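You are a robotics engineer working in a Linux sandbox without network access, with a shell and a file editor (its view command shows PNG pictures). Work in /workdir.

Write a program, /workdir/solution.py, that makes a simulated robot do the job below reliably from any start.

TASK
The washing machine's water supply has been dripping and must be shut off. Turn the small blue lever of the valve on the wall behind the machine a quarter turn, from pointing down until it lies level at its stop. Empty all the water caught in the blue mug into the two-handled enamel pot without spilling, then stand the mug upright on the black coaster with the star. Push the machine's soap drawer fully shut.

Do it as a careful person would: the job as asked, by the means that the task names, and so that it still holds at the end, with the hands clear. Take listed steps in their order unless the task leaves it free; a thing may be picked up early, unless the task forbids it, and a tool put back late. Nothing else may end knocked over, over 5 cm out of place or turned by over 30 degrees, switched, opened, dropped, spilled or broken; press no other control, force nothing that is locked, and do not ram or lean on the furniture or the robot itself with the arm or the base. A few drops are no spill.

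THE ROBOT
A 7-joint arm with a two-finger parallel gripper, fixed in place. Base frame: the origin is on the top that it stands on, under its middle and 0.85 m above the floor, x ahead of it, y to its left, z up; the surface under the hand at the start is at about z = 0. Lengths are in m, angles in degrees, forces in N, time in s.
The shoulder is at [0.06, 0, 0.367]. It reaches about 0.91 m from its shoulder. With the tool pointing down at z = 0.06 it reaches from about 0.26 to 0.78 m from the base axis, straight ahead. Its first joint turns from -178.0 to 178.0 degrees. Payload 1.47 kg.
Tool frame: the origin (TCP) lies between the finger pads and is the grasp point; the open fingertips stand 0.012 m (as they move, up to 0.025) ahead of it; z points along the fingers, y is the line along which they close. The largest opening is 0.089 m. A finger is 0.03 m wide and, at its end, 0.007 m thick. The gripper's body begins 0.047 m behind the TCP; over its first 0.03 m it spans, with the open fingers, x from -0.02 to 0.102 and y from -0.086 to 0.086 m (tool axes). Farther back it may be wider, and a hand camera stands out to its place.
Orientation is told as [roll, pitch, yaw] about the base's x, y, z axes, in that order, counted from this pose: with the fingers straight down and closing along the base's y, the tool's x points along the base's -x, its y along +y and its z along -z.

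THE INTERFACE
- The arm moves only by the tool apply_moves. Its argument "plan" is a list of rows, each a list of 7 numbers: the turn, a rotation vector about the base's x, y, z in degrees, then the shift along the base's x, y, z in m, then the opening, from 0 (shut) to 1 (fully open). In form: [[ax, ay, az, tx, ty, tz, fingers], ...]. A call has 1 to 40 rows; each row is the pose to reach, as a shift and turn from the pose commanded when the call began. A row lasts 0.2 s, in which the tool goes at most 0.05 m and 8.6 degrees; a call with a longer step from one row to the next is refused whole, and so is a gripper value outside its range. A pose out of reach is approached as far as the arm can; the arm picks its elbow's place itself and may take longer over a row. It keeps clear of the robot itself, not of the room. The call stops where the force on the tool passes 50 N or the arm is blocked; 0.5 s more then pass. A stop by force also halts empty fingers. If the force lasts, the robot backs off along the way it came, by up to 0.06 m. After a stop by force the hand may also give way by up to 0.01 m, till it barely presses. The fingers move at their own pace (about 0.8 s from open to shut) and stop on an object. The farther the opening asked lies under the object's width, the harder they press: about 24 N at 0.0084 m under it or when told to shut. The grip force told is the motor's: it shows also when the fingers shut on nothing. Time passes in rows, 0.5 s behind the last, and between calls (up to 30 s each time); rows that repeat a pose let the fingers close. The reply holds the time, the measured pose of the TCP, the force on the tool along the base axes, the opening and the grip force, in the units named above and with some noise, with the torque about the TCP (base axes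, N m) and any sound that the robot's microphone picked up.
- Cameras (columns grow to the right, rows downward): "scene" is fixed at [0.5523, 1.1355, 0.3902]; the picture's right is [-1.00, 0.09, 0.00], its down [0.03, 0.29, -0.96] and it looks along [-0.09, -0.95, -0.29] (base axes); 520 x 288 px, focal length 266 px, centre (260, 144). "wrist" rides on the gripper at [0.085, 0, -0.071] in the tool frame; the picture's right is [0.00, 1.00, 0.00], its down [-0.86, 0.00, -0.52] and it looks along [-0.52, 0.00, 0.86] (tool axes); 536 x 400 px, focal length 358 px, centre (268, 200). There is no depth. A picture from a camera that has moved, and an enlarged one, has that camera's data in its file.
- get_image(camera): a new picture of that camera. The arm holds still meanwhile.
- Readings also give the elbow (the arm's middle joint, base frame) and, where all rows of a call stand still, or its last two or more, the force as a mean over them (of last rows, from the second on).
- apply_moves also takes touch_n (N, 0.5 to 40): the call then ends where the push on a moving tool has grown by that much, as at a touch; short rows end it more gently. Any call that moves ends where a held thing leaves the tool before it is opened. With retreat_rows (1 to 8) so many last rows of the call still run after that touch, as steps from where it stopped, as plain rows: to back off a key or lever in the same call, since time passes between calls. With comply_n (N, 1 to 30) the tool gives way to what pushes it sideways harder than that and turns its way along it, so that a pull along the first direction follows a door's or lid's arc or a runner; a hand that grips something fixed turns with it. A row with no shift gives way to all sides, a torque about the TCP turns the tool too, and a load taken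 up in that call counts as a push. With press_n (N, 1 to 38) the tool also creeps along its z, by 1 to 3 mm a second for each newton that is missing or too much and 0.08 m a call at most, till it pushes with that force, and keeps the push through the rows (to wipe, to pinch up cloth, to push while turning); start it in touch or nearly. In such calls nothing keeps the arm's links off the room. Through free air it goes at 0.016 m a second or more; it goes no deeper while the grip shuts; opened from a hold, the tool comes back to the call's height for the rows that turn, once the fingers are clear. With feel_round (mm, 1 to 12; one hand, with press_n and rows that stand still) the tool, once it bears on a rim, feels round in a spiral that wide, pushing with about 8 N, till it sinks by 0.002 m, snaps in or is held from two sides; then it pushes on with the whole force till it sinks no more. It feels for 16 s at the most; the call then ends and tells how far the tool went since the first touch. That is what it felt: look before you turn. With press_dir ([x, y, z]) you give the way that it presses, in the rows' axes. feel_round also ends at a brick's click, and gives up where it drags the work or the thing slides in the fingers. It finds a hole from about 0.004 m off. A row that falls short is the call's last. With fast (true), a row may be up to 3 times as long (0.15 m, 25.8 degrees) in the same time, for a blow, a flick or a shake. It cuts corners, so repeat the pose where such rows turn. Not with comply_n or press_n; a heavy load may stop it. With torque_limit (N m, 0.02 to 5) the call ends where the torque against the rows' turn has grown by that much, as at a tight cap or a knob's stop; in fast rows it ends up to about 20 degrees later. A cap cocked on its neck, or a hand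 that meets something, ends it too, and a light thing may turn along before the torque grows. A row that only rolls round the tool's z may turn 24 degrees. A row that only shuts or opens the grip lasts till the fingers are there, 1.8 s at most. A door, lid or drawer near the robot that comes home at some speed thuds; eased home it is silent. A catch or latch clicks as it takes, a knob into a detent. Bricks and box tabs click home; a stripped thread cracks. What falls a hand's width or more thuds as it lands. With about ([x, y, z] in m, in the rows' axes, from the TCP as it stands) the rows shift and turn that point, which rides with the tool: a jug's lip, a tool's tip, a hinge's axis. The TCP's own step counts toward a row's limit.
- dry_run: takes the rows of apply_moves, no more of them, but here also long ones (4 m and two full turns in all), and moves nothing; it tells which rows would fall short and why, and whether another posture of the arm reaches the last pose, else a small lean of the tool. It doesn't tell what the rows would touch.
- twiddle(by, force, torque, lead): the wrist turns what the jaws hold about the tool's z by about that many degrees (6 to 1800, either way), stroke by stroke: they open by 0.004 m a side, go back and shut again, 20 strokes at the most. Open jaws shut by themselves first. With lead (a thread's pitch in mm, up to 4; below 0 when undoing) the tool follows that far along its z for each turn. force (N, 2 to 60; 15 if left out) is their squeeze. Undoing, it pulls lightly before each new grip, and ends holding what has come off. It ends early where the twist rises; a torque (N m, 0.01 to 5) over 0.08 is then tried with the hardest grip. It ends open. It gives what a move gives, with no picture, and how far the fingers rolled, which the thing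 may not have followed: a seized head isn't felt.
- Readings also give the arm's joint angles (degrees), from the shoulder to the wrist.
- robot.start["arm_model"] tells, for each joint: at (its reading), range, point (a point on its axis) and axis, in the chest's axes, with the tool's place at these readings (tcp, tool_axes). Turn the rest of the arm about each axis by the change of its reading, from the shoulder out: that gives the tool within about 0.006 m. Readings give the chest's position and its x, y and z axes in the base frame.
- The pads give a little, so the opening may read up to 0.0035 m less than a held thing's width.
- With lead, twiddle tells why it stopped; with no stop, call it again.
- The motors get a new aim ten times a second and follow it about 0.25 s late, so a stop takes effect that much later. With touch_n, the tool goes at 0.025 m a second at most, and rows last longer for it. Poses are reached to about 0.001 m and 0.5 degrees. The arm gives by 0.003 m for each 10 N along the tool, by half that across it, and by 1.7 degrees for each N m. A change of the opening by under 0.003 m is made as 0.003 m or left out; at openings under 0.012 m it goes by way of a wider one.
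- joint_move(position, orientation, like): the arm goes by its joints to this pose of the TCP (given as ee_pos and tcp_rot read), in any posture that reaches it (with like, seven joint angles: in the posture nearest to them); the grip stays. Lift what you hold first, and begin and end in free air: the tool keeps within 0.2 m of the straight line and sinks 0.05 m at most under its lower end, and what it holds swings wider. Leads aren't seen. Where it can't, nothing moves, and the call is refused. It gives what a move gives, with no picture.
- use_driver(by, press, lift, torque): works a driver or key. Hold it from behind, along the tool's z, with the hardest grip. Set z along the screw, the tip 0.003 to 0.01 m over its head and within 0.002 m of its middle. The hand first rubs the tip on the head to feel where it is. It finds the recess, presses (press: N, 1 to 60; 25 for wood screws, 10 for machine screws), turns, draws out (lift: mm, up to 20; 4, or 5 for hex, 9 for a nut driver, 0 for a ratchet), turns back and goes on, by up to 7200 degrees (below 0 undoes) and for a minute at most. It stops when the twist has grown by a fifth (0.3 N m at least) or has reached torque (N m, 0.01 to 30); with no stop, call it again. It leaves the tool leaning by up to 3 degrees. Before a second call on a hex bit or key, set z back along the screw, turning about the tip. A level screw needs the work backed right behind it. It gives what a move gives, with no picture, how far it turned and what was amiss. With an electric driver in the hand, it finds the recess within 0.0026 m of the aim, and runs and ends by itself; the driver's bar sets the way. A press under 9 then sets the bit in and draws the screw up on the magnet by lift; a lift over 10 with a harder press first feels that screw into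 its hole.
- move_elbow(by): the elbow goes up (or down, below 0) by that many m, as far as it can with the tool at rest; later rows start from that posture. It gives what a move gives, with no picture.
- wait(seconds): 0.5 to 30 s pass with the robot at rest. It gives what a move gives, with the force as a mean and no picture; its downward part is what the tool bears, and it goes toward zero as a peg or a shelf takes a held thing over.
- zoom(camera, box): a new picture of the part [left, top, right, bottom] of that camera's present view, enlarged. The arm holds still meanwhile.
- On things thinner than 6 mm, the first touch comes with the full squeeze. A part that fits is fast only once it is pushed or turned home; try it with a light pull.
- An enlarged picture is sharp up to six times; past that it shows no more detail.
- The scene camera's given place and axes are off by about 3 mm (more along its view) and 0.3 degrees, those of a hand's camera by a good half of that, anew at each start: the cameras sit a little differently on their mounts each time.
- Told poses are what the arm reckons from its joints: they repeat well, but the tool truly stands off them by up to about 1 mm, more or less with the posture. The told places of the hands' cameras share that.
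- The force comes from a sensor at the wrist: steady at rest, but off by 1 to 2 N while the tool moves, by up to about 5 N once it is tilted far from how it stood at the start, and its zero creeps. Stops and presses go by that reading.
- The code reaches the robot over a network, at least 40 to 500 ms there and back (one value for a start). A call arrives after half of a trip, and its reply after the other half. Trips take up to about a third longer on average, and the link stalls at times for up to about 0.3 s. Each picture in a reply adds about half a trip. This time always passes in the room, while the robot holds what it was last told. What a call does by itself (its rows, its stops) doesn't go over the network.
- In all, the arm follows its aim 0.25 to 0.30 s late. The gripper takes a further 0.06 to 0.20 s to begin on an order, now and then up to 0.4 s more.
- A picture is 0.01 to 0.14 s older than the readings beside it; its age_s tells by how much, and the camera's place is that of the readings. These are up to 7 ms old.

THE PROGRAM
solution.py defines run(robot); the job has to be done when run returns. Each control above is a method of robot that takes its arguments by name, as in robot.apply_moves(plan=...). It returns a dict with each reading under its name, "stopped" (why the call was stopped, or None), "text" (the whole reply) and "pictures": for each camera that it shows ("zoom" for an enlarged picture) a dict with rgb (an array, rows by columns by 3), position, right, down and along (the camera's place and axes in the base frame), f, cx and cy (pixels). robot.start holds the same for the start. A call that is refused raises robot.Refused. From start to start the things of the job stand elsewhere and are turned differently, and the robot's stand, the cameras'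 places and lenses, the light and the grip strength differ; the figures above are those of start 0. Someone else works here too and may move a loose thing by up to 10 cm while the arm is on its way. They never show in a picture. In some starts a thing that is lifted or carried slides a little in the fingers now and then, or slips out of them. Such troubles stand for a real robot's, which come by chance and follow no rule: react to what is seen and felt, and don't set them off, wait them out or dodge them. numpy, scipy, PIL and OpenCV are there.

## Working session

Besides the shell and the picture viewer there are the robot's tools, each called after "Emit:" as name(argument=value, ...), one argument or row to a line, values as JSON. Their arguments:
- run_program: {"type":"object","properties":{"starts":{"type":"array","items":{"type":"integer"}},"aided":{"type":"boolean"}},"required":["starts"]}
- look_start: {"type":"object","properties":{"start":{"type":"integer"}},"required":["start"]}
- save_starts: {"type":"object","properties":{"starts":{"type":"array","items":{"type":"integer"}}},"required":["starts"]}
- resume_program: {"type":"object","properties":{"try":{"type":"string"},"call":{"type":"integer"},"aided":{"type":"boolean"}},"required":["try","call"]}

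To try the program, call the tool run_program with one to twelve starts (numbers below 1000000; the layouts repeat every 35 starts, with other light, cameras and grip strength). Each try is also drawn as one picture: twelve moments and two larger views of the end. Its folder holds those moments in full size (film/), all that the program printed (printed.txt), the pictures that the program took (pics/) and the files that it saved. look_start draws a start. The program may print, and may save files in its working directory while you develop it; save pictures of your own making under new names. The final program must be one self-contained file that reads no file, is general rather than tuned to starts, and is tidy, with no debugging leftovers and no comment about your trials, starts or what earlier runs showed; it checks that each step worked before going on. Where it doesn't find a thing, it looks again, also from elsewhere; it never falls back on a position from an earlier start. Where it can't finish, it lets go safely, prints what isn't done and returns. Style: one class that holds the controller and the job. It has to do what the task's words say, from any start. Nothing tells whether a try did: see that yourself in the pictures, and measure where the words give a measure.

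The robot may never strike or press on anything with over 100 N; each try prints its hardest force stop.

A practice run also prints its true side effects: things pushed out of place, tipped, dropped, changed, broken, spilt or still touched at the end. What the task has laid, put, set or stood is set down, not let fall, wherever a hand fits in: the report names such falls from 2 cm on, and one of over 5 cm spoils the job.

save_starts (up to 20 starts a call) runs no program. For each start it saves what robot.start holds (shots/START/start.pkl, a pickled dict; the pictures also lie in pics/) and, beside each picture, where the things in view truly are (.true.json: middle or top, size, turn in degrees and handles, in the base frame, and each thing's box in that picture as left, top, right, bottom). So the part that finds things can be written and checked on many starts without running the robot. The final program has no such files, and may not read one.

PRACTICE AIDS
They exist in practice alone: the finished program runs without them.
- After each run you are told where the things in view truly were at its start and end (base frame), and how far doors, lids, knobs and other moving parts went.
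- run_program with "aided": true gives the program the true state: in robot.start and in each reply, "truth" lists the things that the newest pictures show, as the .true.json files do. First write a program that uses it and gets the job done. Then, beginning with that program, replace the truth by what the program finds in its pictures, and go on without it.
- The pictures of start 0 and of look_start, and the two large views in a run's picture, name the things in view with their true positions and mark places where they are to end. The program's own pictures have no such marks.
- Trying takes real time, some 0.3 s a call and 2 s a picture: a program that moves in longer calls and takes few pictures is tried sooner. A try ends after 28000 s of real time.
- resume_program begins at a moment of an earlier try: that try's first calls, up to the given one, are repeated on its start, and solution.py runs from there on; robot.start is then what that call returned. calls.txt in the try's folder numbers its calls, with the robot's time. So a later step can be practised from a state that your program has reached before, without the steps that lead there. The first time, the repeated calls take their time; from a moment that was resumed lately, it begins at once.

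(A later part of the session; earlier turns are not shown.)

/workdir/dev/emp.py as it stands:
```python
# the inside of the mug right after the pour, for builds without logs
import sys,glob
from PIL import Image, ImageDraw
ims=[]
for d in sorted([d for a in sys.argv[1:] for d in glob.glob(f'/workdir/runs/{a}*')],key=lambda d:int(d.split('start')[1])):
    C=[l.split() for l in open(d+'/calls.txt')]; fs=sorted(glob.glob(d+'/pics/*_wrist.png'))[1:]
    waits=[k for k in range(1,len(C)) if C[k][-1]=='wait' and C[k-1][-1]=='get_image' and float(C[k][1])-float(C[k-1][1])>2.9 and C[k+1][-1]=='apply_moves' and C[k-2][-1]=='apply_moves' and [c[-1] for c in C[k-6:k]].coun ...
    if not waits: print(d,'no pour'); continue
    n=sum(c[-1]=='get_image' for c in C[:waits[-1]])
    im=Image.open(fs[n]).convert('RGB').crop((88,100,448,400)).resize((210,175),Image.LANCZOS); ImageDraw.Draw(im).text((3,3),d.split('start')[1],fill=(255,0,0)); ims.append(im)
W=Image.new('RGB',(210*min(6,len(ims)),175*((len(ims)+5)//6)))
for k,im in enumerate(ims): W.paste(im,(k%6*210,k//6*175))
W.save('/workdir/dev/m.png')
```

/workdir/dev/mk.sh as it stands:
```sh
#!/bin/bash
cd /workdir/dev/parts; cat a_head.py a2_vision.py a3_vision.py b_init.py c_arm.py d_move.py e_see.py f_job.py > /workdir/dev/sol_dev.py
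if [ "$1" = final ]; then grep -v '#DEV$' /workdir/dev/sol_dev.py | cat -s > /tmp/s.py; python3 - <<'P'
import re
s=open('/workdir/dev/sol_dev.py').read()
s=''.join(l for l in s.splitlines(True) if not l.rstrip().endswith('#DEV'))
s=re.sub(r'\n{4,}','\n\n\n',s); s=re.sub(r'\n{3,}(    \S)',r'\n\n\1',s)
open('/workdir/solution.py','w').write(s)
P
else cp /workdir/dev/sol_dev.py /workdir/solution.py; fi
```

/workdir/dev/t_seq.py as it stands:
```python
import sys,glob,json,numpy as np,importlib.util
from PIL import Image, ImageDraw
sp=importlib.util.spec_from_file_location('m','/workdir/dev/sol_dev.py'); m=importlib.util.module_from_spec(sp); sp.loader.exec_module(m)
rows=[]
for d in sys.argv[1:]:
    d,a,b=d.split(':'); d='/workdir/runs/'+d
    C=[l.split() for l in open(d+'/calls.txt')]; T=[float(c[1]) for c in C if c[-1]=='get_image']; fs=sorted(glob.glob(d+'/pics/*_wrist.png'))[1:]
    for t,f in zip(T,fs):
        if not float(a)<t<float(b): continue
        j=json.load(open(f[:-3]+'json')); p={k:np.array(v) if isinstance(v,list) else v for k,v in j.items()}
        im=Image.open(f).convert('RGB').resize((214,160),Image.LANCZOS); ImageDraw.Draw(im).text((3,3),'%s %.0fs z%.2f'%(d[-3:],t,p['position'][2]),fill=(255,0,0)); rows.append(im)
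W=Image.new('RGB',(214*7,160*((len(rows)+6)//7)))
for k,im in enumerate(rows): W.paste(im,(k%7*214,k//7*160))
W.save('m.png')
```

Emit:
run_program(
  starts=[159,165],
  aided=true,
)

```text
start 159: the program ran to its end; ended at 362 s after 182 calls; force stops 0; side effects: none; picture: runs/044_start159/film.png
truly, at the start (base frame, m): washer stop valve lever middle [0.758, 0.133, 0.226], turned to 0.0 degrees (shut 0.0, open 90.0); mug middle [0.255, 0.302, 0.048], turned -125.0 degrees; enamel dye pot middle [0.439, 0.388, 0.05], turned -47.0 degrees; powdered coaster middle [0.58, 0.168, 0.004], turned -82.0 degrees; washing machine soap drawer middle [0.412, 0.557, -0.08], slid to 0.1 (shut 0.0, open 0.2); powdered coaster middle [0.378, 0.033, 0.004], turned -45.0 degrees; washing machine plug middle [0.566, -0.114, 0.243], turned -135.0 degrees; washing machine cord middle [0.585, -0.099, 0.062]; tumble dryer plug middle [0.319, -0.361, 0.243], turned -135.0 degrees; small spray bottle middle [0.389, -0.148, 0.662], turned -135.0 degrees; tumble dryer cord middle [0.338, -0.346, 0.062]; laundry detergent middle [0.559, 0.021, 0.692], turned -135.0 degrees
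truly, at the end (base frame, m): washer stop valve lever middle [0.775, 0.15, 0.25], turned to 90.0 degrees (shut 0.0, open 90.0); mug middle [0.587, 0.155, 0.056], turned -57.0 degrees; enamel dye pot middle [0.439, 0.388, 0.05], turned -47.0 degrees; powdered coaster middle [0.58, 0.168, 0.004], turned -82.0 degrees; washing machine soap drawer middle [0.483, 0.487, -0.08], slid to 0.0 (shut 0.0, open 0.2); washing machine plug middle [0.566, -0.114, 0.243], turned -135.0 degrees; washing machine cord middle [0.585, -0.099, 0.062]; powdered coaster middle [0.378, 0.033, 0.004], turned -45.0 degrees; laundry detergent middle [0.559, 0.021, 0.692], turned -135.0 degrees
truly, parts that move: washer stop valve lever turns from 0 (shut) to 90 (open) degrees: 0 at the start, 0 to 90 on the way, 90 at the end; washing machine soap drawer slides from 0 (shut) to 200 (open) mm: 100 at the start, -0 to 100 on the way, 0 at the end; washing machine program dial turns from 0 (shut) to 315 (open) degrees: -0 at the start, -0 to -0 on the way, -0 at the end; tumble dryer water tank slides from 0 (shut) to 200 (open) mm: 0 at the start, 0 to 0 on the way, 0 at the end; washing machine door turns from 0 (shut) to 130 (open) degrees: 0 at the start, 0 to 0 on the way, 0 at the end
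! the mug has slid in the fingers
! the mug has slid in the fingers
All steps are done.

start 165: the program ran to its end; ended at 353 s after 192 calls; force stops 0; side effects: none; picture: runs/044_start165/film.png
truly, at the start (base frame, m): washer stop valve lever middle [0.169, -0.793, 0.226], turned to 0.0 degrees (shut 0.0, open 90.0); mug middle [0.19, -0.281, 0.048], turned 29.0 degrees; enamel dye pot middle [0.376, -0.462, 0.05], turned 129.0 degrees; powdered coaster middle [0.151, -0.523, 0.004], turned -41.0 degrees; washing machine soap drawer middle [0.593, -0.447, -0.08], slid to 0.1 (shut 0.0, open 0.2); washing machine plug middle [-0.078, -0.601, 0.243], turned 135.0 degrees; small spray bottle middle [-0.113, -0.424, 0.662], turned 135.0 degrees; powdered coaster middle [0.003, -0.427, 0.004], turned -135.0 degrees; tumble dryer plug middle [-0.326, -0.354, 0.243], turned 135.0 degrees; laundry detergent middle [0.057, -0.594, 0.692], turned 135.0 degrees; washing machine cord middle [-0.063, -0.62, 0.062]
truly, at the end (base frame, m): washer stop valve lever middle [0.186, -0.81, 0.25], turned to 90.0 degrees (shut 0.0, open 90.0); mug middle [0.162, -0.51, 0.055], turned 52.0 degrees; enamel dye pot middle [0.376, -0.462, 0.05], turned 129.0 degrees; powdered coaster middle [0.151, -0.523, 0.004], turned -41.0 degrees; washing machine soap drawer middle [0.522, -0.518, -0.08], slid to 0.0 (shut 0.0, open 0.2); washing machine cord middle [-0.063, -0.62, 0.062]; laundry detergent middle [0.057, -0.594, 0.692], turned 135.0 degrees
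truly, parts that move: washer stop valve lever turns from 0 (shut) to 90 (open) degrees: 0 at the start, 0 to 90 on the way, 90 at the end; washing machine soap drawer slides from 0 (shut) to 200 (open) mm: 100 at the start, -0 to 100 on the way, 0 at the end; tumble dryer water tank slides from 0 (shut) to 200 (open) mm: 0 at the start, 0 to 0 on the way, 0 at the end; washing machine program dial turns from 0 (shut) to 315 (open) degrees: -0 at the start, -0 to -0 on the way, -0 at the end; washing machine door turns from 0 (shut) to 130 (open) degrees: 0 at the start, 0 to 0 on the way, 0 at the end
! the mug has slid in the fingers
! the mug has slid in the fingers
All steps are done.
```

```bash
cd /workdir/runs; for s in 159 165; do echo == $s; grep -E "hold|TROUBLE|INJECT|down|under|STOP" 044_start$s/dev.txt | cut -c1-130; done
```

```text
== 159
   90 hold 14 [ 0.0004 -0.0015  0.0041] [ 0.1 -0.4 -0. ] 0.0302 0.0771
   93 hold 15 [ 0.0002 -0.0003 -0.0004] [0.1 0.  0. ] 0.0302 0.0771
   93 INJECT
  108 hold 16 [ 0.0001  0.0001 -0.0194] [-0.2 -0.  -0. ] 0.0308 0.0775
  108 TROUBLE RuntimeError('the mug has slid in the fingers')
  114 hold 17 [-0.0004 -0.0001  0.0002] [ 0.1  0.  -0. ] 0.0307 0.0775
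  117 hold 18 [ 0.0002 -0.0001 -0.    ] [-0.1  0.  -0. ] 0.0307 0.0775
  125 down 0.0040 -0.1
  128 down 0.0025 -0.1
  132 down 0.0010 -0.2
  135 down -0.0005 4.2
  140 TROUBLE RuntimeError('the mug has slid in the fingers')
  174 hold 24 [ 0.0012 -0.0018  0.0022] [ 0.1 -0.7  0. ] 0.0306 0.079
  177 hold 25 [-0.0002  0.      0.0002] [0.  0.1 0. ] 0.0304 0.079
  185 hold 26 [ 0.0007 -0.0007 -0.0001] [ 0. -0.  0.] 0.0303 0.079
  190 hold 27 [-0.0009  0.0015  0.0005] [-0.  -0.1 -0. ] 0.03 0.079
  199 hold 29 [-0.0007  0.0004 -0.0006] [ 1.5  0.2 -0. ] None 0.079
  206 hold 30 [ 0.     -0.0003  0.0009] [-1.9  0.6  0. ] 0.0059 0.079
  213 hold 31 [ 0.0003  0.0001 -0.0002] [ 0.3 -0.2  0. ] 0.007 0.079
  226 hold 32 [ 0.0002 -0.001  -0.    ] [ 0.1 -0.2  0. ] 0.0075 0.079
  229 hold 33 [-0.0002  0.0001 -0.0001] [ 0.1 -0.1  0. ] 0.0078 0.079
  235 hold 34 [-0.0005  0.0004 -0.0017] [-0.1  0.4 -0. ] 0.0075 0.0787
  243 hold 36 [-0.0003  0.0009 -0.0001] [-0.1  0.1  0. ] 0.0074 0.0787
  248 hold 37 [ 0.0006 -0.0011 -0.0001] [ 0. -0. -0.] 0.0075 0.0787
  251 hold 38 [-0.      0.0004 -0.    ] [-0.  0. -0.] 0.0076 0.0787
  254 hold 39 [ 0.0001 -0.0001  0.    ] [-0. -0. -0.] 0.0075 0.0787
  262 down 0.0040 -0.1
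  265 down 0.0025 -0.1
  268 down 0.0010 2.5
  271 down -0.0005 6.2
  282 under 41 [0.5791 0.1675 0.    ] [0.5763 0.1701 0.008 ]
  356 under 45 [0.5787 0.1666 0.    ] [0.5763 0.1706 0.008 ]
== 165
  107 hold 18 [ 0.0007 -0.0007 -0.0007] [ 0.2 -0.5 -0. ] 0.0309 0.0787
  110 hold 19 [-0.      0.      0.0001] [-0.  0.  0.] 0.0308 0.0787
  110 INJECT
  124 hold 20 [-0.0005 -0.0011 -0.0271] [ 3.5 -3.6 -0. ] None 0.0797
  124 TROUBLE RuntimeError('the mug has slid in the fingers')
  129 hold 21 [0.0005 0.001  0.0003] [-3.   2.8  0. ] 0.0319 0.0797
  132 hold 22 [ 0.     -0.0001 -0.0003] [-0.7  0.5  0. ] 0.0328 0.0797
  139 down 0.0040 0.0
  142 down 0.0025 0.1
  145 down 0.0010 0.2
  148 down -0.0005 3.8
  153 TROUBLE RuntimeError('the mug has slid in the fingers')
  173 hold 28 [ 0.0009 -0.0006 -0.0004] [1.1 0.1 0. ] None 0.0787
  176 hold 29 [ 0.0001 -0.     -0.0002] [-0.  -0.3 -0. ] None 0.0787
  183 hold 30 [ 0.0017 -0.     -0.0012] [ 0.3  0.5 -0. ] None 0.0781
  188 hold 31 [-0.0002 -0.0001 -0.0003] [-0.7 -0.2 -0. ] 0.0302 0.0781
  196 hold 33 [-0.0011  0.0005 -0.0008] [ 1.1  0.4 -0. ] None 0.0781
  204 hold 34 [ 0.0001  0.0008 -0.0003] [-1.4  0.5  0. ] 0.0057 0.0781
  210 hold 35 [-0.0001  0.0008  0.0002] [ 0.3 -0.2  0. ] 0.0061 0.0781
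  224 hold 36 [ 0.0042 -0.0019  0.0011] [-0.3 -3.2 -0. ] 0.0071 0.0771
  227 hold 37 [ 0.0002 -0.0005  0.0005] [0. 0. 0.] 0.0072 0.0771
  233 hold 38 [-0.0005  0.0001 -0.0007] [-0.1  0.2  0. ] 0.0073 0.0771
  238 hold 40 [ 0.0002  0.0002 -0.0002] [-0.  -0.1 -0. ] 0.0074 0.0771
  243 hold 41 [-0.0002 -0.0003  0.0005] [ 0.1  0.  -0. ] 0.0073 0.0771
  246 hold 42 [-0.     -0.     -0.0001] [-0.  0.  0.] 0.0071 0.0771
  248 hold 43 [ 0.0001  0.0004 -0.0001] [ 0. -0.  0.] 0.0071 0.0771
  255 down 0.0040 0.0
  258 down 0.0025 -0.2
  261 down 0.0010 0.0
  264 down -0.0005 0.0
  267 down -0.0020 3.2
  279 under 45 [ 0.1508 -0.5202  0.    ] [ 0.1526 -0.5221  0.008 ]
  348 under 49 [ 0.1493 -0.5205  0.    ] [ 0.1518 -0.5217  0.008 ]
```

```bash
cd /workdir/dev; ./mk.sh final; python3 lint.py | head -2; cp ../solution.py final_v4.py; grep -cE "DEV|truth|open\(|pickle|VERBOSE|self\.log|Faulty" ../solution.py; awk 'length>120' ../solution.py | wc -l
```

```text
unused fn __init__
1388 lines
0
0
```

Emit:
run_program(
  starts=[168,169,170,171,172,173,174,175,176,177,178,179],
)

```text
start 168: the program ran to its end; ended at 232 s after 127 calls; force stops 0; side effects: none; picture: runs/045_start168/film.png
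truly, at the start (base frame, m): washer stop valve lever middle [0.58, -0.441, 0.226], turned to 0.0 degrees (shut 0.0, open 90.0); mug middle [0.437, 0.049, 0.048], turned 4.0 degrees; enamel dye pot middle [0.628, -0.3, 0.05], turned -160.0 degrees; powdered coaster middle [0.37, -0.355, 0.004], turned -17.0 degrees; washing machine soap drawer middle [0.636, 0.103, -0.08], slid to 0.1 (shut 0.0, open 0.2); laundry detergent middle [0.36, -0.38, 0.692], turned -180.0 degrees; laundry detergent middle [0.6, -0.38, 0.692], turned -180.0 degrees
truly, at the end (base frame, m): washer stop valve lever middle [0.604, -0.441, 0.25], turned to 90.0 degrees (shut 0.0, open 90.0); mug middle [0.387, -0.348, 0.056], turned 24.0 degrees; enamel dye pot middle [0.628, -0.3, 0.05], turned -160.0 degrees; powdered coaster middle [0.37, -0.355, 0.004], turned -17.0 degrees; washing machine soap drawer middle [0.636, 0.003, -0.08], slid to 0.0 (shut 0.0, open 0.2); laundry detergent middle [0.6, -0.38, 0.692], turned -180.0 degrees; washing machine plug middle [0.27, -0.481, 0.243], turned 180.0 degrees; laundry detergent middle [0.36, -0.38, 0.692], turned -180.0 degrees; washing machine cord middle [0.294, -0.484, 0.062]
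truly, parts that move: washer stop valve lever turns from 0 (shut) to 90 (open) degrees: 0 at the start, 0 to 90 on the way, 90 at the end; washing machine soap drawer slides from 0 (shut) to 200 (open) mm: 100 at the start, -0 to 100 on the way, 0 at the end; washing machine program dial turns from 0 (shut) to 315 (open) degrees: -0 at the start, -0 to -0 on the way, -0 at the end; washing machine door turns from 0 (shut) to 130 (open) degrees: 0 at the start, 0 to 0 on the way, 0 at the end
All steps are done.

start 169: the program ran to its end; ended at 244 s after 144 calls; force stops 0; side effects: none; picture: runs/045_start169/film.png
truly, at the start (base frame, m): washer stop valve lever middle [0.098, -0.722, 0.226], turned to 0.0 degrees (shut 0.0, open 90.0); mug middle [0.006, -0.292, 0.048], turned 32.0 degrees; enamel dye pot middle [0.26, -0.458, 0.05], turned -75.0 degrees; powdered coaster middle [0.129, -0.679, 0.004], turned 15.0 degrees; washing machine soap drawer middle [0.522, -0.377, -0.08], slid to 0.1 (shut 0.0, open 0.2); laundry detergent middle [-0.014, -0.523, 0.692], turned 135.0 degrees; laundry detergent middle [0.156, -0.693, 0.692], turned 135.0 degrees; washing machine plug middle [-0.149, -0.531, 0.243], turned 135.0 degrees
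truly, at the end (base frame, m): washer stop valve lever middle [0.115, -0.739, 0.25], turned to 90.0 degrees (shut 0.0, open 90.0); mug middle [0.113, -0.666, 0.056], turned 137.0 degrees; enamel dye pot middle [0.26, -0.458, 0.05], turned -75.0 degrees; powdered coaster middle [0.129, -0.679, 0.004], turned 15.0 degrees; washing machine soap drawer middle [0.452, -0.447, -0.08], slid to 0.0 (shut 0.0, open 0.2); washing machine cord middle [-0.134, -0.55, 0.062]; laundry detergent middle [0.156, -0.693, 0.692], turned 135.0 degrees; powdered coaster middle [-0.108, -0.448, 0.004], turned -135.0 degrees; laundry detergent middle [-0.014, -0.523, 0.692], turned 135.0 degrees
truly, parts that move: washer stop valve lever turns from 0 (shut) to 90 (open) degrees: 0 at the start, 0 to 90 on the way, 90 at the end; washing machine soap drawer slides from 0 (shut) to 200 (open) mm: 100 at the start, -0 to 100 on the way, 0 at the end; washing machine program dial turns from 0 (shut) to 315 (open) degrees: -0 at the start, -0 to -0 on the way, -0 at the end; tumble dryer water tank slides from 0 (shut) to 200 (open) mm: 0 at the start, 0 to 0 on the way, 0 at the end; washing machine power button slides from 0 (shut) to 2 (open) mm: -0 at the start, -0 to -0 on the way, -0 at the end; washing machine door turns from 0 (shut) to 130 (open) degrees: 0 at the start, 0 to 0 on the way, 0 at the end
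All steps are done.

start 170: the program ran to its end; ended at 298 s after 165 calls; force stops 0; side effects: none; picture: runs/045_start170/film.png
truly, at the start (base frame, m): washer stop valve lever middle [0.722, 0.098, 0.226], turned to 0.0 degrees (shut 0.0, open 90.0); mug middle [0.262, 0.201, 0.048], turned 55.0 degrees; enamel dye pot middle [0.457, 0.422, 0.05], turned -129.0 degrees; powdered coaster middle [0.577, 0.273, 0.004], turned -123.0 degrees; washing machine soap drawer middle [0.376, 0.522, -0.08], slid to 0.1 (shut 0.0, open 0.2); washing machine plug middle [0.531, -0.149, 0.243], turned -135.0 degrees; small spray bottle middle [0.354, -0.184, 0.662], turned -135.0 degrees; laundry detergent middle [0.523, -0.014, 0.692], turned -135.0 degrees; powdered coaster middle [0.46, 0.036, 0.004], turned -45.0 degrees; washing machine cord middle [0.55, -0.134, 0.062]; tumble dryer plug middle [0.283, -0.396, 0.243], turned -135.0 degrees
truly, at the end (base frame, m): washer stop valve lever middle [0.739, 0.115, 0.25], turned to 90.0 degrees (shut 0.0, open 90.0); mug middle [0.574, 0.29, 0.056], turned 90.0 degrees; enamel dye pot middle [0.457, 0.422, 0.05], turned -129.0 degrees; powdered coaster middle [0.577, 0.273, 0.004], turned -123.0 degrees; washing machine soap drawer middle [0.447, 0.452, -0.08], slid to 0.0 (shut 0.0, open 0.2); powdered coaster middle [0.46, 0.036, 0.004], turned -45.0 degrees; laundry detergent middle [0.693, 0.156, 0.692], turned -135.0 degrees
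truly, parts that move: washer stop valve lever turns from 0 (shut) to 90 (open) degrees: 0 at the start, 0 to 90 on the way, 90 at the end; washing machine soap drawer slides from 0 (shut) to 200 (open) mm: 100 at the start, -0 to 100 on the way, 0 at the end; washing machine program dial turns from 0 (shut) to 315 (open) degrees: -0 at the start, -0 to -0 on the way, -0 at the end; tumble dryer water tank slides from 0 (shut) to 200 (open) mm: 0 at the start, 0 to 0 on the way, 0 at the end; washing machine door turns from 0 (shut) to 130 (open) degrees: 0 at the start, 0 to 0 on the way, 0 at the end
All steps are done.

start 171: the program ran to its end; ended at 323 s after 176 calls; force stops 0; side effects: none; picture: runs/045_start171/film.png
truly, at the start (base frame, m): washer stop valve lever middle [0.63, -0.392, 0.226], turned to 0.0 degrees (shut 0.0, open 90.0); mug middle [0.469, -0.005, 0.048], turned -39.0 degrees; enamel dye pot middle [0.716, -0.156, 0.05], turned 80.0 degrees; powdered coaster middle [0.524, -0.317, 0.004], turned 21.0 degrees; washing machine soap drawer middle [0.686, 0.153, -0.08], slid to 0.1 (shut 0.0, open 0.2); washing machine plug middle [0.32, -0.431, 0.243], turned 180.0 degrees; powdered coaster middle [0.337, -0.25, 0.004], turned -90.0 degrees
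truly, at the end (base frame, m): washer stop valve lever middle [0.654, -0.392, 0.25], turned to 90.0 degrees (shut 0.0, open 90.0); mug middle [0.535, -0.329, 0.056], turned -52.0 degrees; enamel dye pot middle [0.716, -0.156, 0.05], turned 80.0 degrees; washing machine soap drawer middle [0.686, 0.053, -0.08], slid to 0.0 (shut 0.0, open 0.2); washing machine plug middle [0.32, -0.431, 0.243], turned 180.0 degrees; powdered coaster middle [0.337, -0.25, 0.004], turned -90.0 degrees; washing machine cord middle [0.344, -0.434, 0.062]; laundry detergent middle [0.65, -0.33, 0.692], turned 180.0 degrees
truly, parts that move: washer stop valve lever turns from 0 (shut) to 90 (open) degrees: 0 at the start, 0 to 90 on the way, 90 at the end; washing machine soap drawer slides from 0 (shut) to 200 (open) mm: 100 at the start, 0 to 100 on the way, 0 at the end; washing machine program dial turns from 0 (shut) to 315 (open) degrees: -0 at the start, -0 to -0 on the way, -0 at the end; tumble dryer water tank slides from 0 (shut) to 200 (open) mm: 0 at the start, 0 to 0 on the way, 0 at the end; washing machine door turns from 0 (shut) to 130 (open) degrees: 0 at the start, 0 to 0 on the way, 0 at the end
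All steps are done.

start 172: the program ran to its end; ended at 360 s after 188 calls; force stops 0; side effects: none; picture: runs/045_start172/film.png
truly, at the start (base frame, m): washer stop valve lever middle [0.758, 0.134, 0.226], turned to 0.0 degrees (shut 0.0, open 90.0); mug middle [0.201, 0.196, 0.048], turned 173.0 degrees; enamel dye pot middle [0.402, 0.353, 0.05], turned -42.0 degrees; powdered coaster middle [0.706, 0.116, 0.004], turned -160.0 degrees; washing machine soap drawer middle [0.412, 0.558, -0.08], slid to 0.1 (shut 0.0, open 0.2); laundry detergent middle [0.559, 0.021, 0.692], turned -135.0 degrees; washing machine plug middle [0.566, -0.113, 0.243], turned -135.0 degrees; laundry detergent middle [0.728, 0.191, 0.692], turned -135.0 degrees; powdered coaster middle [0.473, 0.049, 0.004], turned -45.0 degrees
truly, at the end (base frame, m): washer stop valve lever middle [0.775, 0.151, 0.25], turned to 90.0 degrees (shut 0.0, open 90.0); mug middle [0.726, 0.115, 0.056], turned 7.0 degrees; enamel dye pot middle [0.402, 0.353, 0.05], turned -42.0 degrees; powdered coaster middle [0.706, 0.116, 0.004], turned -160.0 degrees; washing machine soap drawer middle [0.482, 0.487, -0.08], slid to 0.0 (shut 0.0, open 0.2); washing machine cord middle [0.585, -0.099, 0.062]; powdered coaster middle [0.473, 0.049, 0.004], turned -45.0 degrees; laundry detergent middle [0.728, 0.191, 0.692], turned -135.0 degrees; laundry detergent middle [0.559, 0.021, 0.692], turned -135.0 degrees
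truly, parts that move: washer stop valve lever turns from 0 (shut) to 90 (open) degrees: 0 at the start, 0 to 90 on the way, 90 at the end; washing machine soap drawer slides from 0 (shut) to 200 (open) mm: 100 at the start, -0 to 100 on the way, 0 at the end; washing machine program dial turns from 0 (shut) to 315 (open) degrees: -0 at the start, -0 to -0 on the way, -0 at the end; washing machine power button slides from 0 (shut) to 2 (open) mm: -0 at the start, -0 to -0 on the way, -0 at the end; tumble dryer water tank slides from 0 (shut) to 200 (open) mm: 0 at the start, 0 to 0 on the way, 0 at the end; washing machine door turns from 0 (shut) to 130 (open) degrees: 0 at the start, 0 to 0 on the way, 0 at the end
All steps are done.

start 173: the program ran to its end; ended at 305 s after 153 calls; force stops 0; side effects: none; picture: runs/045_start173/film.png
truly, at the start (base frame, m): washer stop valve lever middle [0.687, 0.133, 0.226], turned to 0.0 degrees (shut 0.0, open 90.0); mug middle [0.183, 0.237, 0.048], turned 58.0 degrees; enamel dye pot middle [0.523, 0.398, 0.05], turned 44.0 degrees; powdered coaster middle [0.457, 0.06, 0.004], turned -15.0 degrees; washing machine soap drawer middle [0.341, 0.557, -0.08], slid to 0.1 (shut 0.0, open 0.2); powdered coaster middle [0.322, 0.018, 0.004], turned -45.0 degrees; tumble dryer water tank middle [-0.066, 0.05, -0.082], slid to 0.0 (shut 0.0, open 0.2); green cotton piece middle [-0.085, -0.198, 0.001], its own corners [[-0.354, -0.184, 0.001], [-0.071, -0.467, 0.001], [0.184, -0.212, 0.001], [-0.099, 0.071, 0.001]], 100% lying open; washing machine plug middle [0.495, -0.114, 0.243], turned -135.0 degrees; tumble dryer plug middle [0.248, -0.361, 0.243], turned -135.0 degrees; washing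 machine cord middle [0.514, -0.099, 0.062]; tumble dryer cord middle [0.267, -0.346, 0.062]
truly, at the end (base frame, m): washer stop valve lever middle [0.704, 0.15, 0.25], turned to 90.0 degrees (shut 0.0, open 90.0); mug middle [0.453, 0.078, 0.056], turned 99.0 degrees; enamel dye pot middle [0.523, 0.398, 0.05], turned 44.0 degrees; powdered coaster middle [0.458, 0.06, 0.004], turned -15.0 degrees; washing machine soap drawer middle [0.412, 0.487, -0.08], slid to 0.0 (shut 0.0, open 0.2); washing machine plug middle [0.495, -0.114, 0.243], turned -135.0 degrees; laundry detergent middle [0.658, 0.191, 0.692], turned -135.0 degrees; washing machine cord middle [0.514, -0.099, 0.062]; powdered coaster middle [0.322, 0.018, 0.004], turned -45.0 degrees
truly, parts that move: washer stop valve lever turns from 0 (shut) to 90 (open) degrees: 0 at the start, 0 to 90 on the way, 90 at the end; washing machine soap drawer slides from 0 (shut) to 200 (open) mm: 100 at the start, -0 to 100 on the way, 0 at the end; tumble dryer water tank slides from 0 (shut) to 200 (open) mm: 0 at the start, 0 to 0 on the way, 0 at the end; washing machine program dial turns from 0 (shut) to 315 (open) degrees: -0 at the start, -0 to -0 on the way, -0 at the end; washing machine power button slides from 0 (shut) to 2 (open) mm: -0 at the start, -0 to -0 on the way, -0 at the end; washing machine door turns from 0 (shut) to 130 (open) degrees: 0 at the start, 0 to 0 on the way, 0 at the end
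All steps are done.

start 174: the program ran to its end; ended at 338 s after 159 calls; force stops 0; side effects: none; picture: runs/045_start174/film.png
truly, at the start (base frame, m): washer stop valve lever middle [0.133, -0.758, 0.226], turned to 0.0 degrees (shut 0.0, open 90.0); mug middle [0.06, -0.359, 0.048], turned 25.0 degrees; enamel dye pot middle [0.201, -0.658, 0.05], turned -130.0 degrees; powdered coaster middle [0.021, -0.583, 0.004], turned -118.0 degrees; washing machine soap drawer middle [0.558, -0.412, -0.08], slid to 0.1 (shut 0.0, open 0.2)
truly, at the end (base frame, m): washer stop valve lever middle [0.15, -0.775, 0.25], turned to 90.0 degrees (shut 0.0, open 90.0); mug middle [0.038, -0.572, 0.056], turned 25.0 degrees; enamel dye pot middle [0.201, -0.658, 0.05], turned -130.0 degrees; powdered coaster middle [0.021, -0.583, 0.004], turned -118.0 degrees; washing machine soap drawer middle [0.487, -0.483, -0.08], slid to 0.0 (shut 0.0, open 0.2); washing machine plug middle [-0.113, -0.566, 0.243], turned 135.0 degrees; washing machine cord middle [-0.099, -0.585, 0.062]; laundry detergent middle [0.191, -0.728, 0.692], turned 135.0 degrees; laundry detergent middle [0.021, -0.559, 0.692], turned 135.0 degrees; powdered coaster middle [-0.072, -0.482, 0.004], turned -135.0 degrees
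truly, parts that move: washer stop valve lever turns from 0 (shut) to 90 (open) degrees: 0 at the start, 0 to 90 on the way, 90 at the end; washing machine soap drawer slides from 0 (shut) to 200 (open) mm: 100 at the start, -0 to 100 on the way, 0 at the end; washing machine program dial turns from 0 (shut) to 315 (open) degrees: -0 at the start, -0 to -0 on the way, -0 at the end; tumble dryer water tank slides from 0 (shut) to 200 (open) mm: 0 at the start, 0 to 0 on the way, 0 at the end; washing machine door turns from 0 (shut) to 130 (open) degrees: 0 at the start, 0 to 0 on the way, 0 at the end
All steps are done.

start 175: the program ran to its end; ended at 267 s after 149 calls; force stops 0; side effects: none; picture: runs/045_start175/film.png
truly, at the start (base frame, m): washer stop valve lever middle [0.758, 0.134, 0.226], turned to 0.0 degrees (shut 0.0, open 90.0); mug middle [0.327, 0.213, 0.048], turned 104.0 degrees; enamel dye pot middle [0.652, 0.251, 0.05], turned -38.0 degrees; powdered coaster middle [0.535, 0.061, 0.004], turned -45.0 degrees; washing machine soap drawer middle [0.412, 0.558, -0.08], slid to 0.1 (shut 0.0, open 0.2); laundry detergent middle [0.559, 0.021, 0.692], turned -135.0 degrees; laundry detergent middle [0.728, 0.191, 0.692], turned -135.0 degrees; washing machine plug middle [0.566, -0.113, 0.243], turned -135.0 degrees; small spray bottle middle [0.389, -0.148, 0.662], turned -135.0 degrees
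truly, at the end (base frame, m): washer stop valve lever middle [0.775, 0.151, 0.25], turned to 90.0 degrees (shut 0.0, open 90.0); mug middle [0.542, 0.077, 0.056], turned 60.0 degrees; enamel dye pot middle [0.652, 0.251, 0.05], turned -38.0 degrees; powdered coaster middle [0.535, 0.061, 0.004], turned -45.0 degrees; washing machine soap drawer middle [0.482, 0.487, -0.08], slid to 0.0 (shut 0.0, open 0.2); washing machine plug middle [0.566, -0.113, 0.243], turned -135.0 degrees; powdered coaster middle [0.487, -0.077, 0.004], turned -45.0 degrees; laundry detergent middle [0.728, 0.191, 0.692], turned -135.0 degrees; laundry detergent middle [0.559, 0.021, 0.692], turned -135.0 degrees
truly, parts that move: washer stop valve lever turns from 0 (shut) to 90 (open) degrees: 0 at the start, 0 to 90 on the way, 90 at the end; washing machine soap drawer slides from 0 (shut) to 200 (open) mm: 100 at the start, -0 to 100 on the way, 0 at the end; washing machine program dial turns from 0 (shut) to 315 (open) degrees: -0 at the start, -0 to -0 on the way, -0 at the end; tumble dryer water tank slides from 0 (shut) to 200 (open) mm: 0 at the start, 0 to 0 on the way, 0 at the end; washing machine power button slides from 0 (shut) to 2 (open) mm: -0 at the start, -0 to -0 on the way, -0 at the end; washing machine door turns from 0 (shut) to 130 (open) degrees: 0 at the start, 0 to 0 on the way, 0 at the end
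All steps are done.
The mug slipped out of the fingers on the way; water may have been spilled.

start 176: the program ran to its end; ended at 229 s after 138 calls; force stops 0; side effects: none; picture: runs/045_start176/film.png
truly, at the start (base frame, m): washer stop valve lever middle [0.58, -0.442, 0.226], turned to 0.0 degrees (shut 0.0, open 90.0); mug middle [0.305, 0.021, 0.048], turned -169.0 degrees; enamel dye pot middle [0.575, -0.038, 0.05], turned -167.0 degrees; powdered coaster middle [0.481, -0.371, 0.004], turned 25.0 degrees; washing machine soap drawer middle [0.636, 0.103, -0.08], slid to 0.1 (shut 0.0, open 0.2)
truly, at the end (base frame, m): washer stop valve lever middle [0.604, -0.442, 0.25], turned to 90.0 degrees (shut 0.0, open 90.0); mug middle [0.467, -0.383, 0.056], turned -148.0 degrees; enamel dye pot middle [0.575, -0.038, 0.05], turned -167.0 degrees; powdered coaster middle [0.481, -0.371, 0.004], turned 25.0 degrees; washing machine soap drawer middle [0.636, 0.003, -0.08], slid to 0.0 (shut 0.0, open 0.2); washing machine plug middle [0.27, -0.481, 0.243], turned 180.0 degrees; powdered coaster middle [0.284, -0.3, 0.004], turned -90.0 degrees
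truly, parts that move: washer stop valve lever turns from 0 (shut) to 90 (open) degrees: 0 at the start, 0 to 90 on the way, 90 at the end; washing machine soap drawer slides from 0 (shut) to 200 (open) mm: 100 at the start, -0 to 100 on the way, 0 at the end; washing machine program dial turns from 0 (shut) to 315 (open) degrees: -0 at the start, -0 to -0 on the way, -0 at the end; washing machine power button slides from 0 (shut) to 2 (open) mm: -0 at the start, -0 to -0 on the way, -0 at the end; washing machine start button slides from 0 (shut) to 2 (open) mm: -0 at the start, -0 to -0 on the way, -0 at the end; tumble dryer water tank slides from 0 (shut) to 200 (open) mm: 0 at the start, 0 to 0 on the way, 0 at the end; washing machine door turns from 0 (shut) to 130 (open) degrees: 0 at the start, 0 to 0 on the way, 0 at the end
All steps are done.

start 177: the program ran to its end; ended at 283 s after 150 calls; force stops 0; side effects: none; picture: runs/045_start177/film.png
truly, at the start (base frame, m): washer stop valve lever middle [0.722, 0.098, 0.226], turned to 0.0 degrees (shut 0.0, open 90.0); mug middle [0.311, 0.35, 0.048], turned -55.0 degrees; enamel dye pot middle [0.681, 0.195, 0.05], turned -47.0 degrees; powdered coaster middle [0.348, 0.139, 0.004], turned 129.0 degrees; washing machine soap drawer middle [0.376, 0.522, -0.08], slid to 0.1 (shut 0.0, open 0.2); laundry detergent middle [0.523, -0.014, 0.692], turned -135.0 degrees; small spray bottle middle [0.354, -0.184, 0.662], turned -135.0 degrees; washing machine plug middle [0.531, -0.149, 0.243], turned -135.0 degrees; laundry detergent middle [0.693, 0.156, 0.692], turned -135.0 degrees
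truly, at the end (base frame, m): washer stop valve lever middle [0.739, 0.115, 0.25], turned to 90.0 degrees (shut 0.0, open 90.0); mug middle [0.345, 0.119, 0.056], turned -97.0 degrees; enamel dye pot middle [0.681, 0.195, 0.05], turned -47.0 degrees; powdered coaster middle [0.348, 0.139, 0.004], turned 129.0 degrees; washing machine soap drawer middle [0.447, 0.452, -0.08], slid to 0.0 (shut 0.0, open 0.2); powdered coaster middle [0.443, 0.019, 0.004], turned -45.0 degrees; laundry detergent middle [0.693, 0.156, 0.692], turned -135.0 degrees
truly, parts that move: washer stop valve lever turns from 0 (shut) to 90 (open) degrees: 0 at the start, 0 to 90 on the way, 90 at the end; washing machine soap drawer slides from 0 (shut) to 200 (open) mm: 100 at the start, -0 to 100 on the way, 0 at the end; washing machine program dial turns from 0 (shut) to 315 (open) degrees: -0 at the start, -0 to -0 on the way, -0 at the end; tumble dryer water tank slides from 0 (shut) to 200 (open) mm: 0 at the start, 0 to 0 on the way, 0 at the end; washing machine door turns from 0 (shut) to 130 (open) degrees: 0 at the start, 0 to 0 on the way, 0 at the end
All steps are done.

start 178: the program ran to its end; ended at 256 s after 127 calls; force stops 0; side effects: none; picture: runs/045_start178/film.png
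truly, at the start (base frame, m): washer stop valve lever middle [0.722, 0.098, 0.226], turned to 0.0 degrees (shut 0.0, open 90.0); mug middle [0.23, 0.185, 0.048], turned -110.0 degrees; enamel dye pot middle [0.475, 0.301, 0.05], turned -73.0 degrees; powdered coaster middle [0.61, 0.064, 0.004], turned 172.0 degrees; washing machine soap drawer middle [0.376, 0.522, -0.08], slid to 0.1 (shut 0.0, open 0.2)
truly, at the end (base frame, m): washer stop valve lever middle [0.739, 0.115, 0.25], turned to 90.0 degrees (shut 0.0, open 90.0); mug middle [0.607, 0.046, 0.056], turned -95.0 degrees; enamel dye pot middle [0.475, 0.301, 0.05], turned -73.0 degrees; powdered coaster middle [0.61, 0.064, 0.004], turned 172.0 degrees; washing machine soap drawer middle [0.447, 0.452, -0.08], slid to 0.0 (shut 0.0, open 0.2); washing machine plug middle [0.531, -0.149, 0.243], turned -135.0 degrees; laundry detergent middle [0.693, 0.156, 0.692], turned -135.0 degrees; powdered coaster middle [0.402, -0.062, 0.004], turned -45.0 degrees
truly, parts that move: washer stop valve lever turns from 0 (shut) to 90 (open) degrees: 0 at the start, 0 to 90 on the way, 90 at the end; washing machine soap drawer slides from 0 (shut) to 200 (open) mm: 100 at the start, -0 to 100 on the way, 0 at the end; washing machine program dial turns from 0 (shut) to 315 (open) degrees: -0 at the start, -0 to -0 on the way, -0 at the end; tumble dryer water tank slides from 0 (shut) to 200 (open) mm: 0 at the start, 0 to 0 on the way, 0 at the end; washing machine door turns from 0 (shut) to 130 (open) degrees: 0 at the start, 0 to 0 on the way, 0 at the end
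All steps are done.

start 179: the program ran to its end; ended at 276 s after 144 calls; force stops 0; side effects: none; picture: runs/045_start179/film.png
truly, at the start (base frame, m): washer stop valve lever middle [0.58, -0.441, 0.226], turned to 0.0 degrees (shut 0.0, open 90.0); mug middle [0.362, -0.075, 0.048], turned -153.0 degrees; enamel dye pot middle [0.508, -0.335, 0.05], turned -16.0 degrees; powdered coaster middle [0.203, -0.217, 0.004], turned 10.0 degrees; washing machine soap drawer middle [0.636, 0.103, -0.08], slid to 0.1 (shut 0.0, open 0.2); laundry detergent middle [0.36, -0.38, 0.692], turned -180.0 degrees
truly, at the end (base frame, m): washer stop valve lever middle [0.604, -0.441, 0.25], turned to 90.0 degrees (shut 0.0, open 90.0); mug middle [0.185, -0.213, 0.056], turned 169.0 degrees; enamel dye pot middle [0.508, -0.335, 0.05], turned -16.0 degrees; powdered coaster middle [0.203, -0.217, 0.004], turned 10.0 degrees; washing machine soap drawer middle [0.636, 0.003, -0.08], slid to 0.0 (shut 0.0, open 0.2); washing machine cord middle [0.294, -0.484, 0.062]; powdered coaster middle [0.24, -0.351, 0.004], turned -90.0 degrees; laundry detergent middle [0.36, -0.38, 0.692], turned -180.0 degrees
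truly, parts that move: washer stop valve lever turns from 0 (shut) to 90 (open) degrees: 0 at the start, 0 to 90 on the way, 90 at the end; washing machine soap drawer slides from 0 (shut) to 200 (open) mm: 100 at the start, -0 to 100 on the way, 0 at the end; washing machine program dial turns from 0 (shut) to 315 (open) degrees: -0 at the start, -0 to -0 on the way, -0 at the end; tumble dryer water tank slides from 0 (shut) to 200 (open) mm: 0 at the start, 0 to 0 on the way, 0 at the end; washing machine door turns from 0 (shut) to 130 (open) degrees: 0 at the start, 0 to 0 on the way, 0 at the end
All steps are done.
```

```bash
cd /workdir/dev; python3 emp.py 045; cp m.png m1.png; python3 t_seq.py 045_start175:75:125 045_start171:70:215; python3 - <<'P'
import numpy as np
E={168:(.387,-.348,24,.37,-.355),169:(.113,-.666,137,.129,-.679),170:(.574,.29,90,.577,.273),171:(.535,-.329,-52,.524,-.317),172:(.726,.115,7,.706,.116),173:(.453,.078,99,.458,.06),174:(.038,-.572,25,.021,-.583),175:(.542,.077,60,.535,.061),176:(.467,-.383,-148,.481,-.371),177:(.345,.119,-97,.348,.139),178:(.607,.046,-95,.61,.064),179:(.185,-.213,169,.203,-.217)}
print({k:round(1000*float(np.hypot(x-.019*np.cos(np.radians(a))-u,y-.019*np.sin(np.radians(a))-v)),1) for k,(x,y,a,u,v) in E.items()})
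P
```

```text
{168: 0.8, 169: 2.1, 170: 3.6, 171: 3.1, 172: 3.5, 173: 2.2, 174: 3.0, 175: 2.5, 176: 2.9, 177: 1.3, 178: 1.6, 179: 0.8}
```

View /workdir/dev/m1.png

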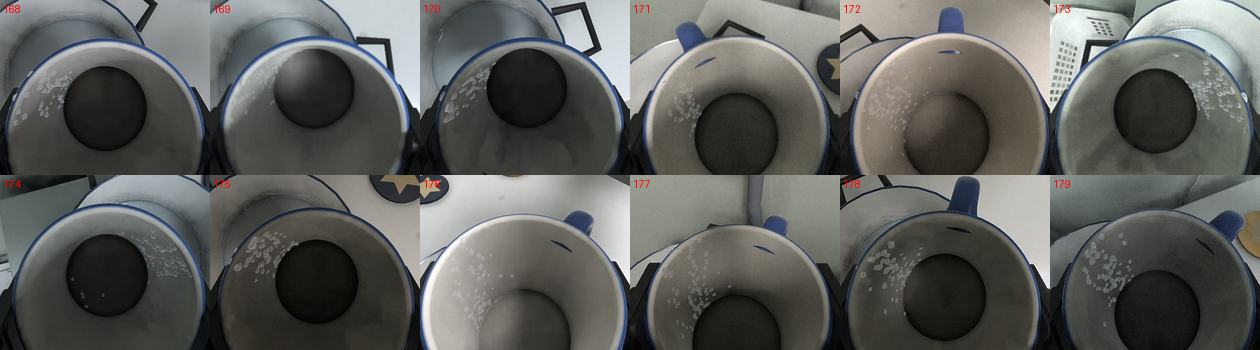

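View /workdir/dev/m.png

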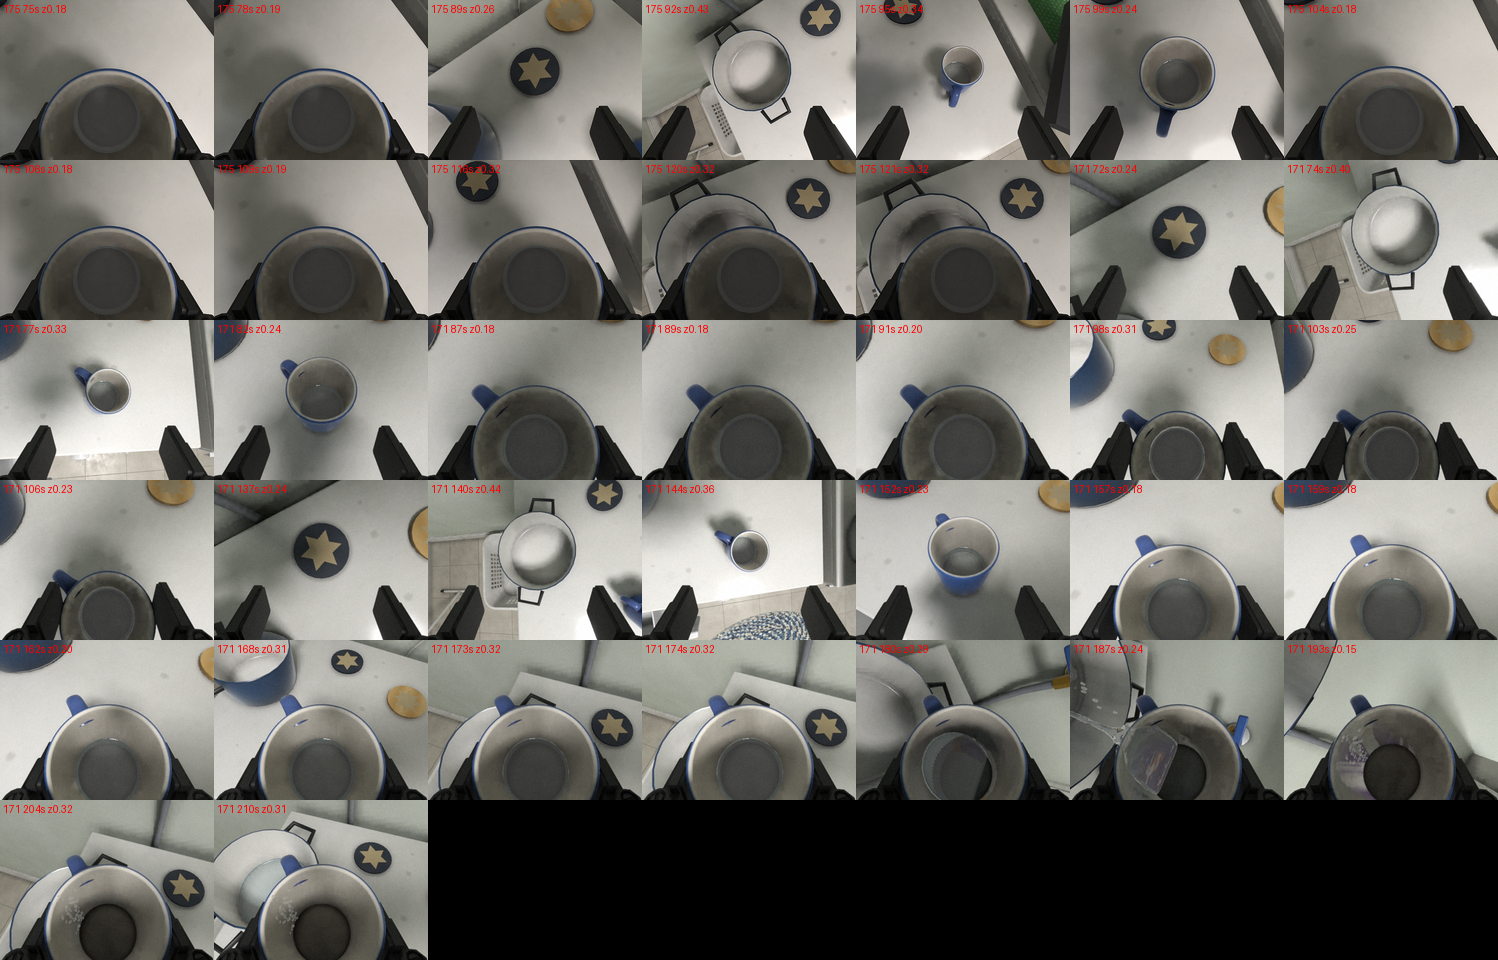

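```bash
cd /workdir/dev; python3 t_seq.py 045_start170:60:150 045_start172:75:290; cmp ../solution.py final_v4.py && echo final; grep -nE "#" ../solution.py | grep -vE "# -{10}" | cut -c1-150; grep -nE "^(class|def|import|from) " ../solution.py | cut -c1-70 | tr '\n' ';' | cut -c1-2500; tail -36 ../solution.py
```

```text
final
15:# Sizes of the things, in m. A rim's radius is that of the line where the blue glaze begins.
22:PANEL_THICKNESS, PANEL_DROP = 0.017, 0.025     # the drawer's front; its drop below the top
23:DRAWER_WALLS = (-0.085, -0.046, -0.003, 0.08)  # across the drawer, from the panel's middle
25:# The arm as capsules (link, end, end, radius), from the shoulder, with all joints at zero.
32:# The hand as spheres (x, y, z, radius) in the tool frame.
40:FULL_TILT = 115              # of the mug, in degrees
41:SAG = 0.012                  # room for the tipped mug to turn in the fingers
42:LEVEL = np.radians(88)       # from this angle on the lever counts as level
43:CARRY_HEIGHT = POT_H + 0.03  # of the mug's foot
44:HOVER = 0.03                 # of its foot over the place where it is to stand
45:STAND_OFF = 0.08             # how far from the mug the hand begins and ends a grasp
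46:AMPLE, LEAST = 0.04, 0.008   # the margin that a motion aims for, and the least that it may have
47:VIEWS = 700                  # how many camera poses are weighed for one look
317:        if shown > 0.9 and hits < 0.7:  # it may stand on the edge of something
384:    highest = MUG_H - 0.012 if frame[2, 2] > 0.98 else MUG_FLOOR + 0.003  # tipped water is no ring of the mug
464:        self.aim, self.grip = self.tool, 1.0  # what the arm and the fingers were last told
465:        self.room = None                      # the pose of the washing machine's top
466:        self.pivot, self.lever = None, 0.0    # the point of the lever's face on its axis, and its angle
467:        self.foot, self.yaw = {}, {}          # where the loose things were last seen standing, and their handles
468:        self.hold = None                      # the tool's pose in the mug's frame, while the mug is held
469:        self.first_hold = None                # the same, when it was taken
470:        self.eye_error = np.zeros(3)          # how far off the camera sees the held mug, in the tool frame
471:        self.handle = 0.0                     # the handle's angle in that frame
472:        self.taken_from = None                # where the held mug stood
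473:        self.pour_draws = None                # the way of pouring that the hold was chosen for
475:        self.drawer = None                    # the middle of the upper edge of the drawer's face, as last seen open
1147:        self.yaw["mug"] = yaw + handle  # from here the handle may be hidden
1291:        with contextlib.suppress(RuntimeError):  # the mug may be hiding it
2:import contextlib;3:import warnings;5:import cv2;6:import numpy as np;7:from scipy import ndimage, optimize;8:from scipy.spatial.transform import Rotation;53:def unit(v):;57:def wrap(angle):;61:def heading(angle):;66:def yaw_of(frame):;70:def pose(turn=np.zeros(3), shift=np.zeros(3)):;80:def aimed(place, z, x):;89:def turn_between(a, b):;97:def blend(a, b, part):;104:def between(a, b, steps):;108:def carried(frame, points):;113:def circle(radius, height=0.0, count=90):;117:def box_distance(points, low, high):;125:def post_distance(points, foot, radius, top):;133:def project(picture, points):;140:def rays(picture, pixels):;145:def read(picture, layer, pixels):;152:def probe(picture, layer, points):;156:def develop(picture, hidden=()):;168:def grid(frame, half_x, half_y, pitch):;174:def peaks(score, count, apart):;180:def wall_heading(pictures):;195:def edge_along(picture, points, direction):;204:def find_top(pictures, eye, near=None):;239:def fingers(tool, opening):;247:def fit_loops(picture, loops, start, reaches, stiffness, slack=1.2;275:def ring_places(picture, layer, radius, height, room):;290:def fit_ring(picture, layer, radius, centre, thickness=0.0, askew=;304:def typical(picture, layer, points, percentile=50):;309:def find_vessel(picture, room, radius, height, near=None):;325:def find_coaster(picture, room, under=None):;342:def mug_outline(frame):;346:def best_turn(picture, foot, layer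, sign, points, aside):;356:def find_mug_handle(picture, foot):;361:def find_pot_handles(picture, foot):;367:def fit_held_mug(picture, frame):;394:def lever_frame(room, pivot, angle):;399:def find_lever(picture, room, angle=0.0, near=None):;435:def find_drawer(picture, room):;455:class LaundryJob:;1386:def run(robot):;
            raise RuntimeError("the soap drawer is not fully shut")

    # ------------------------------------------------------------------ the job

    def review(self):
        """See that the mug and the lever are still as they were left, and end with the hand clear."""
        self.stand_mug()
        self.shut_valve()

    def run(self):
        steps = {"find the washing machine": self.survey, "shut the valve": self.shut_valve,
                 "empty the mug into the pot": self.empty_mug, "stand the mug on the coaster": self.stand_mug,
                 "shut the soap drawer": self.shut_drawer, "see that all still holds": self.review}
        troubles = (RuntimeError, ValueError, self.robot.Refused)
        for done, step in enumerate(steps.values()):
            for _ in range(10):
                try:
                    step()
                    break
                except troubles as error:
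                    trouble = error
            else:
                for _ in range(3):
                    if self.hold is not None:
                        with contextlib.suppress(*troubles):
                            self.put_aside()
                print(f"Not done: {'; '.join(list(steps)[done:])}. Reason: {trouble}.")
                break
        else:
            print("All steps are done.")
        if self.dropped:
            print("The mug slipped out of the fingers on the way; water may have been spilled.")


def run(robot):
    LaundryJob(robot).run()
```

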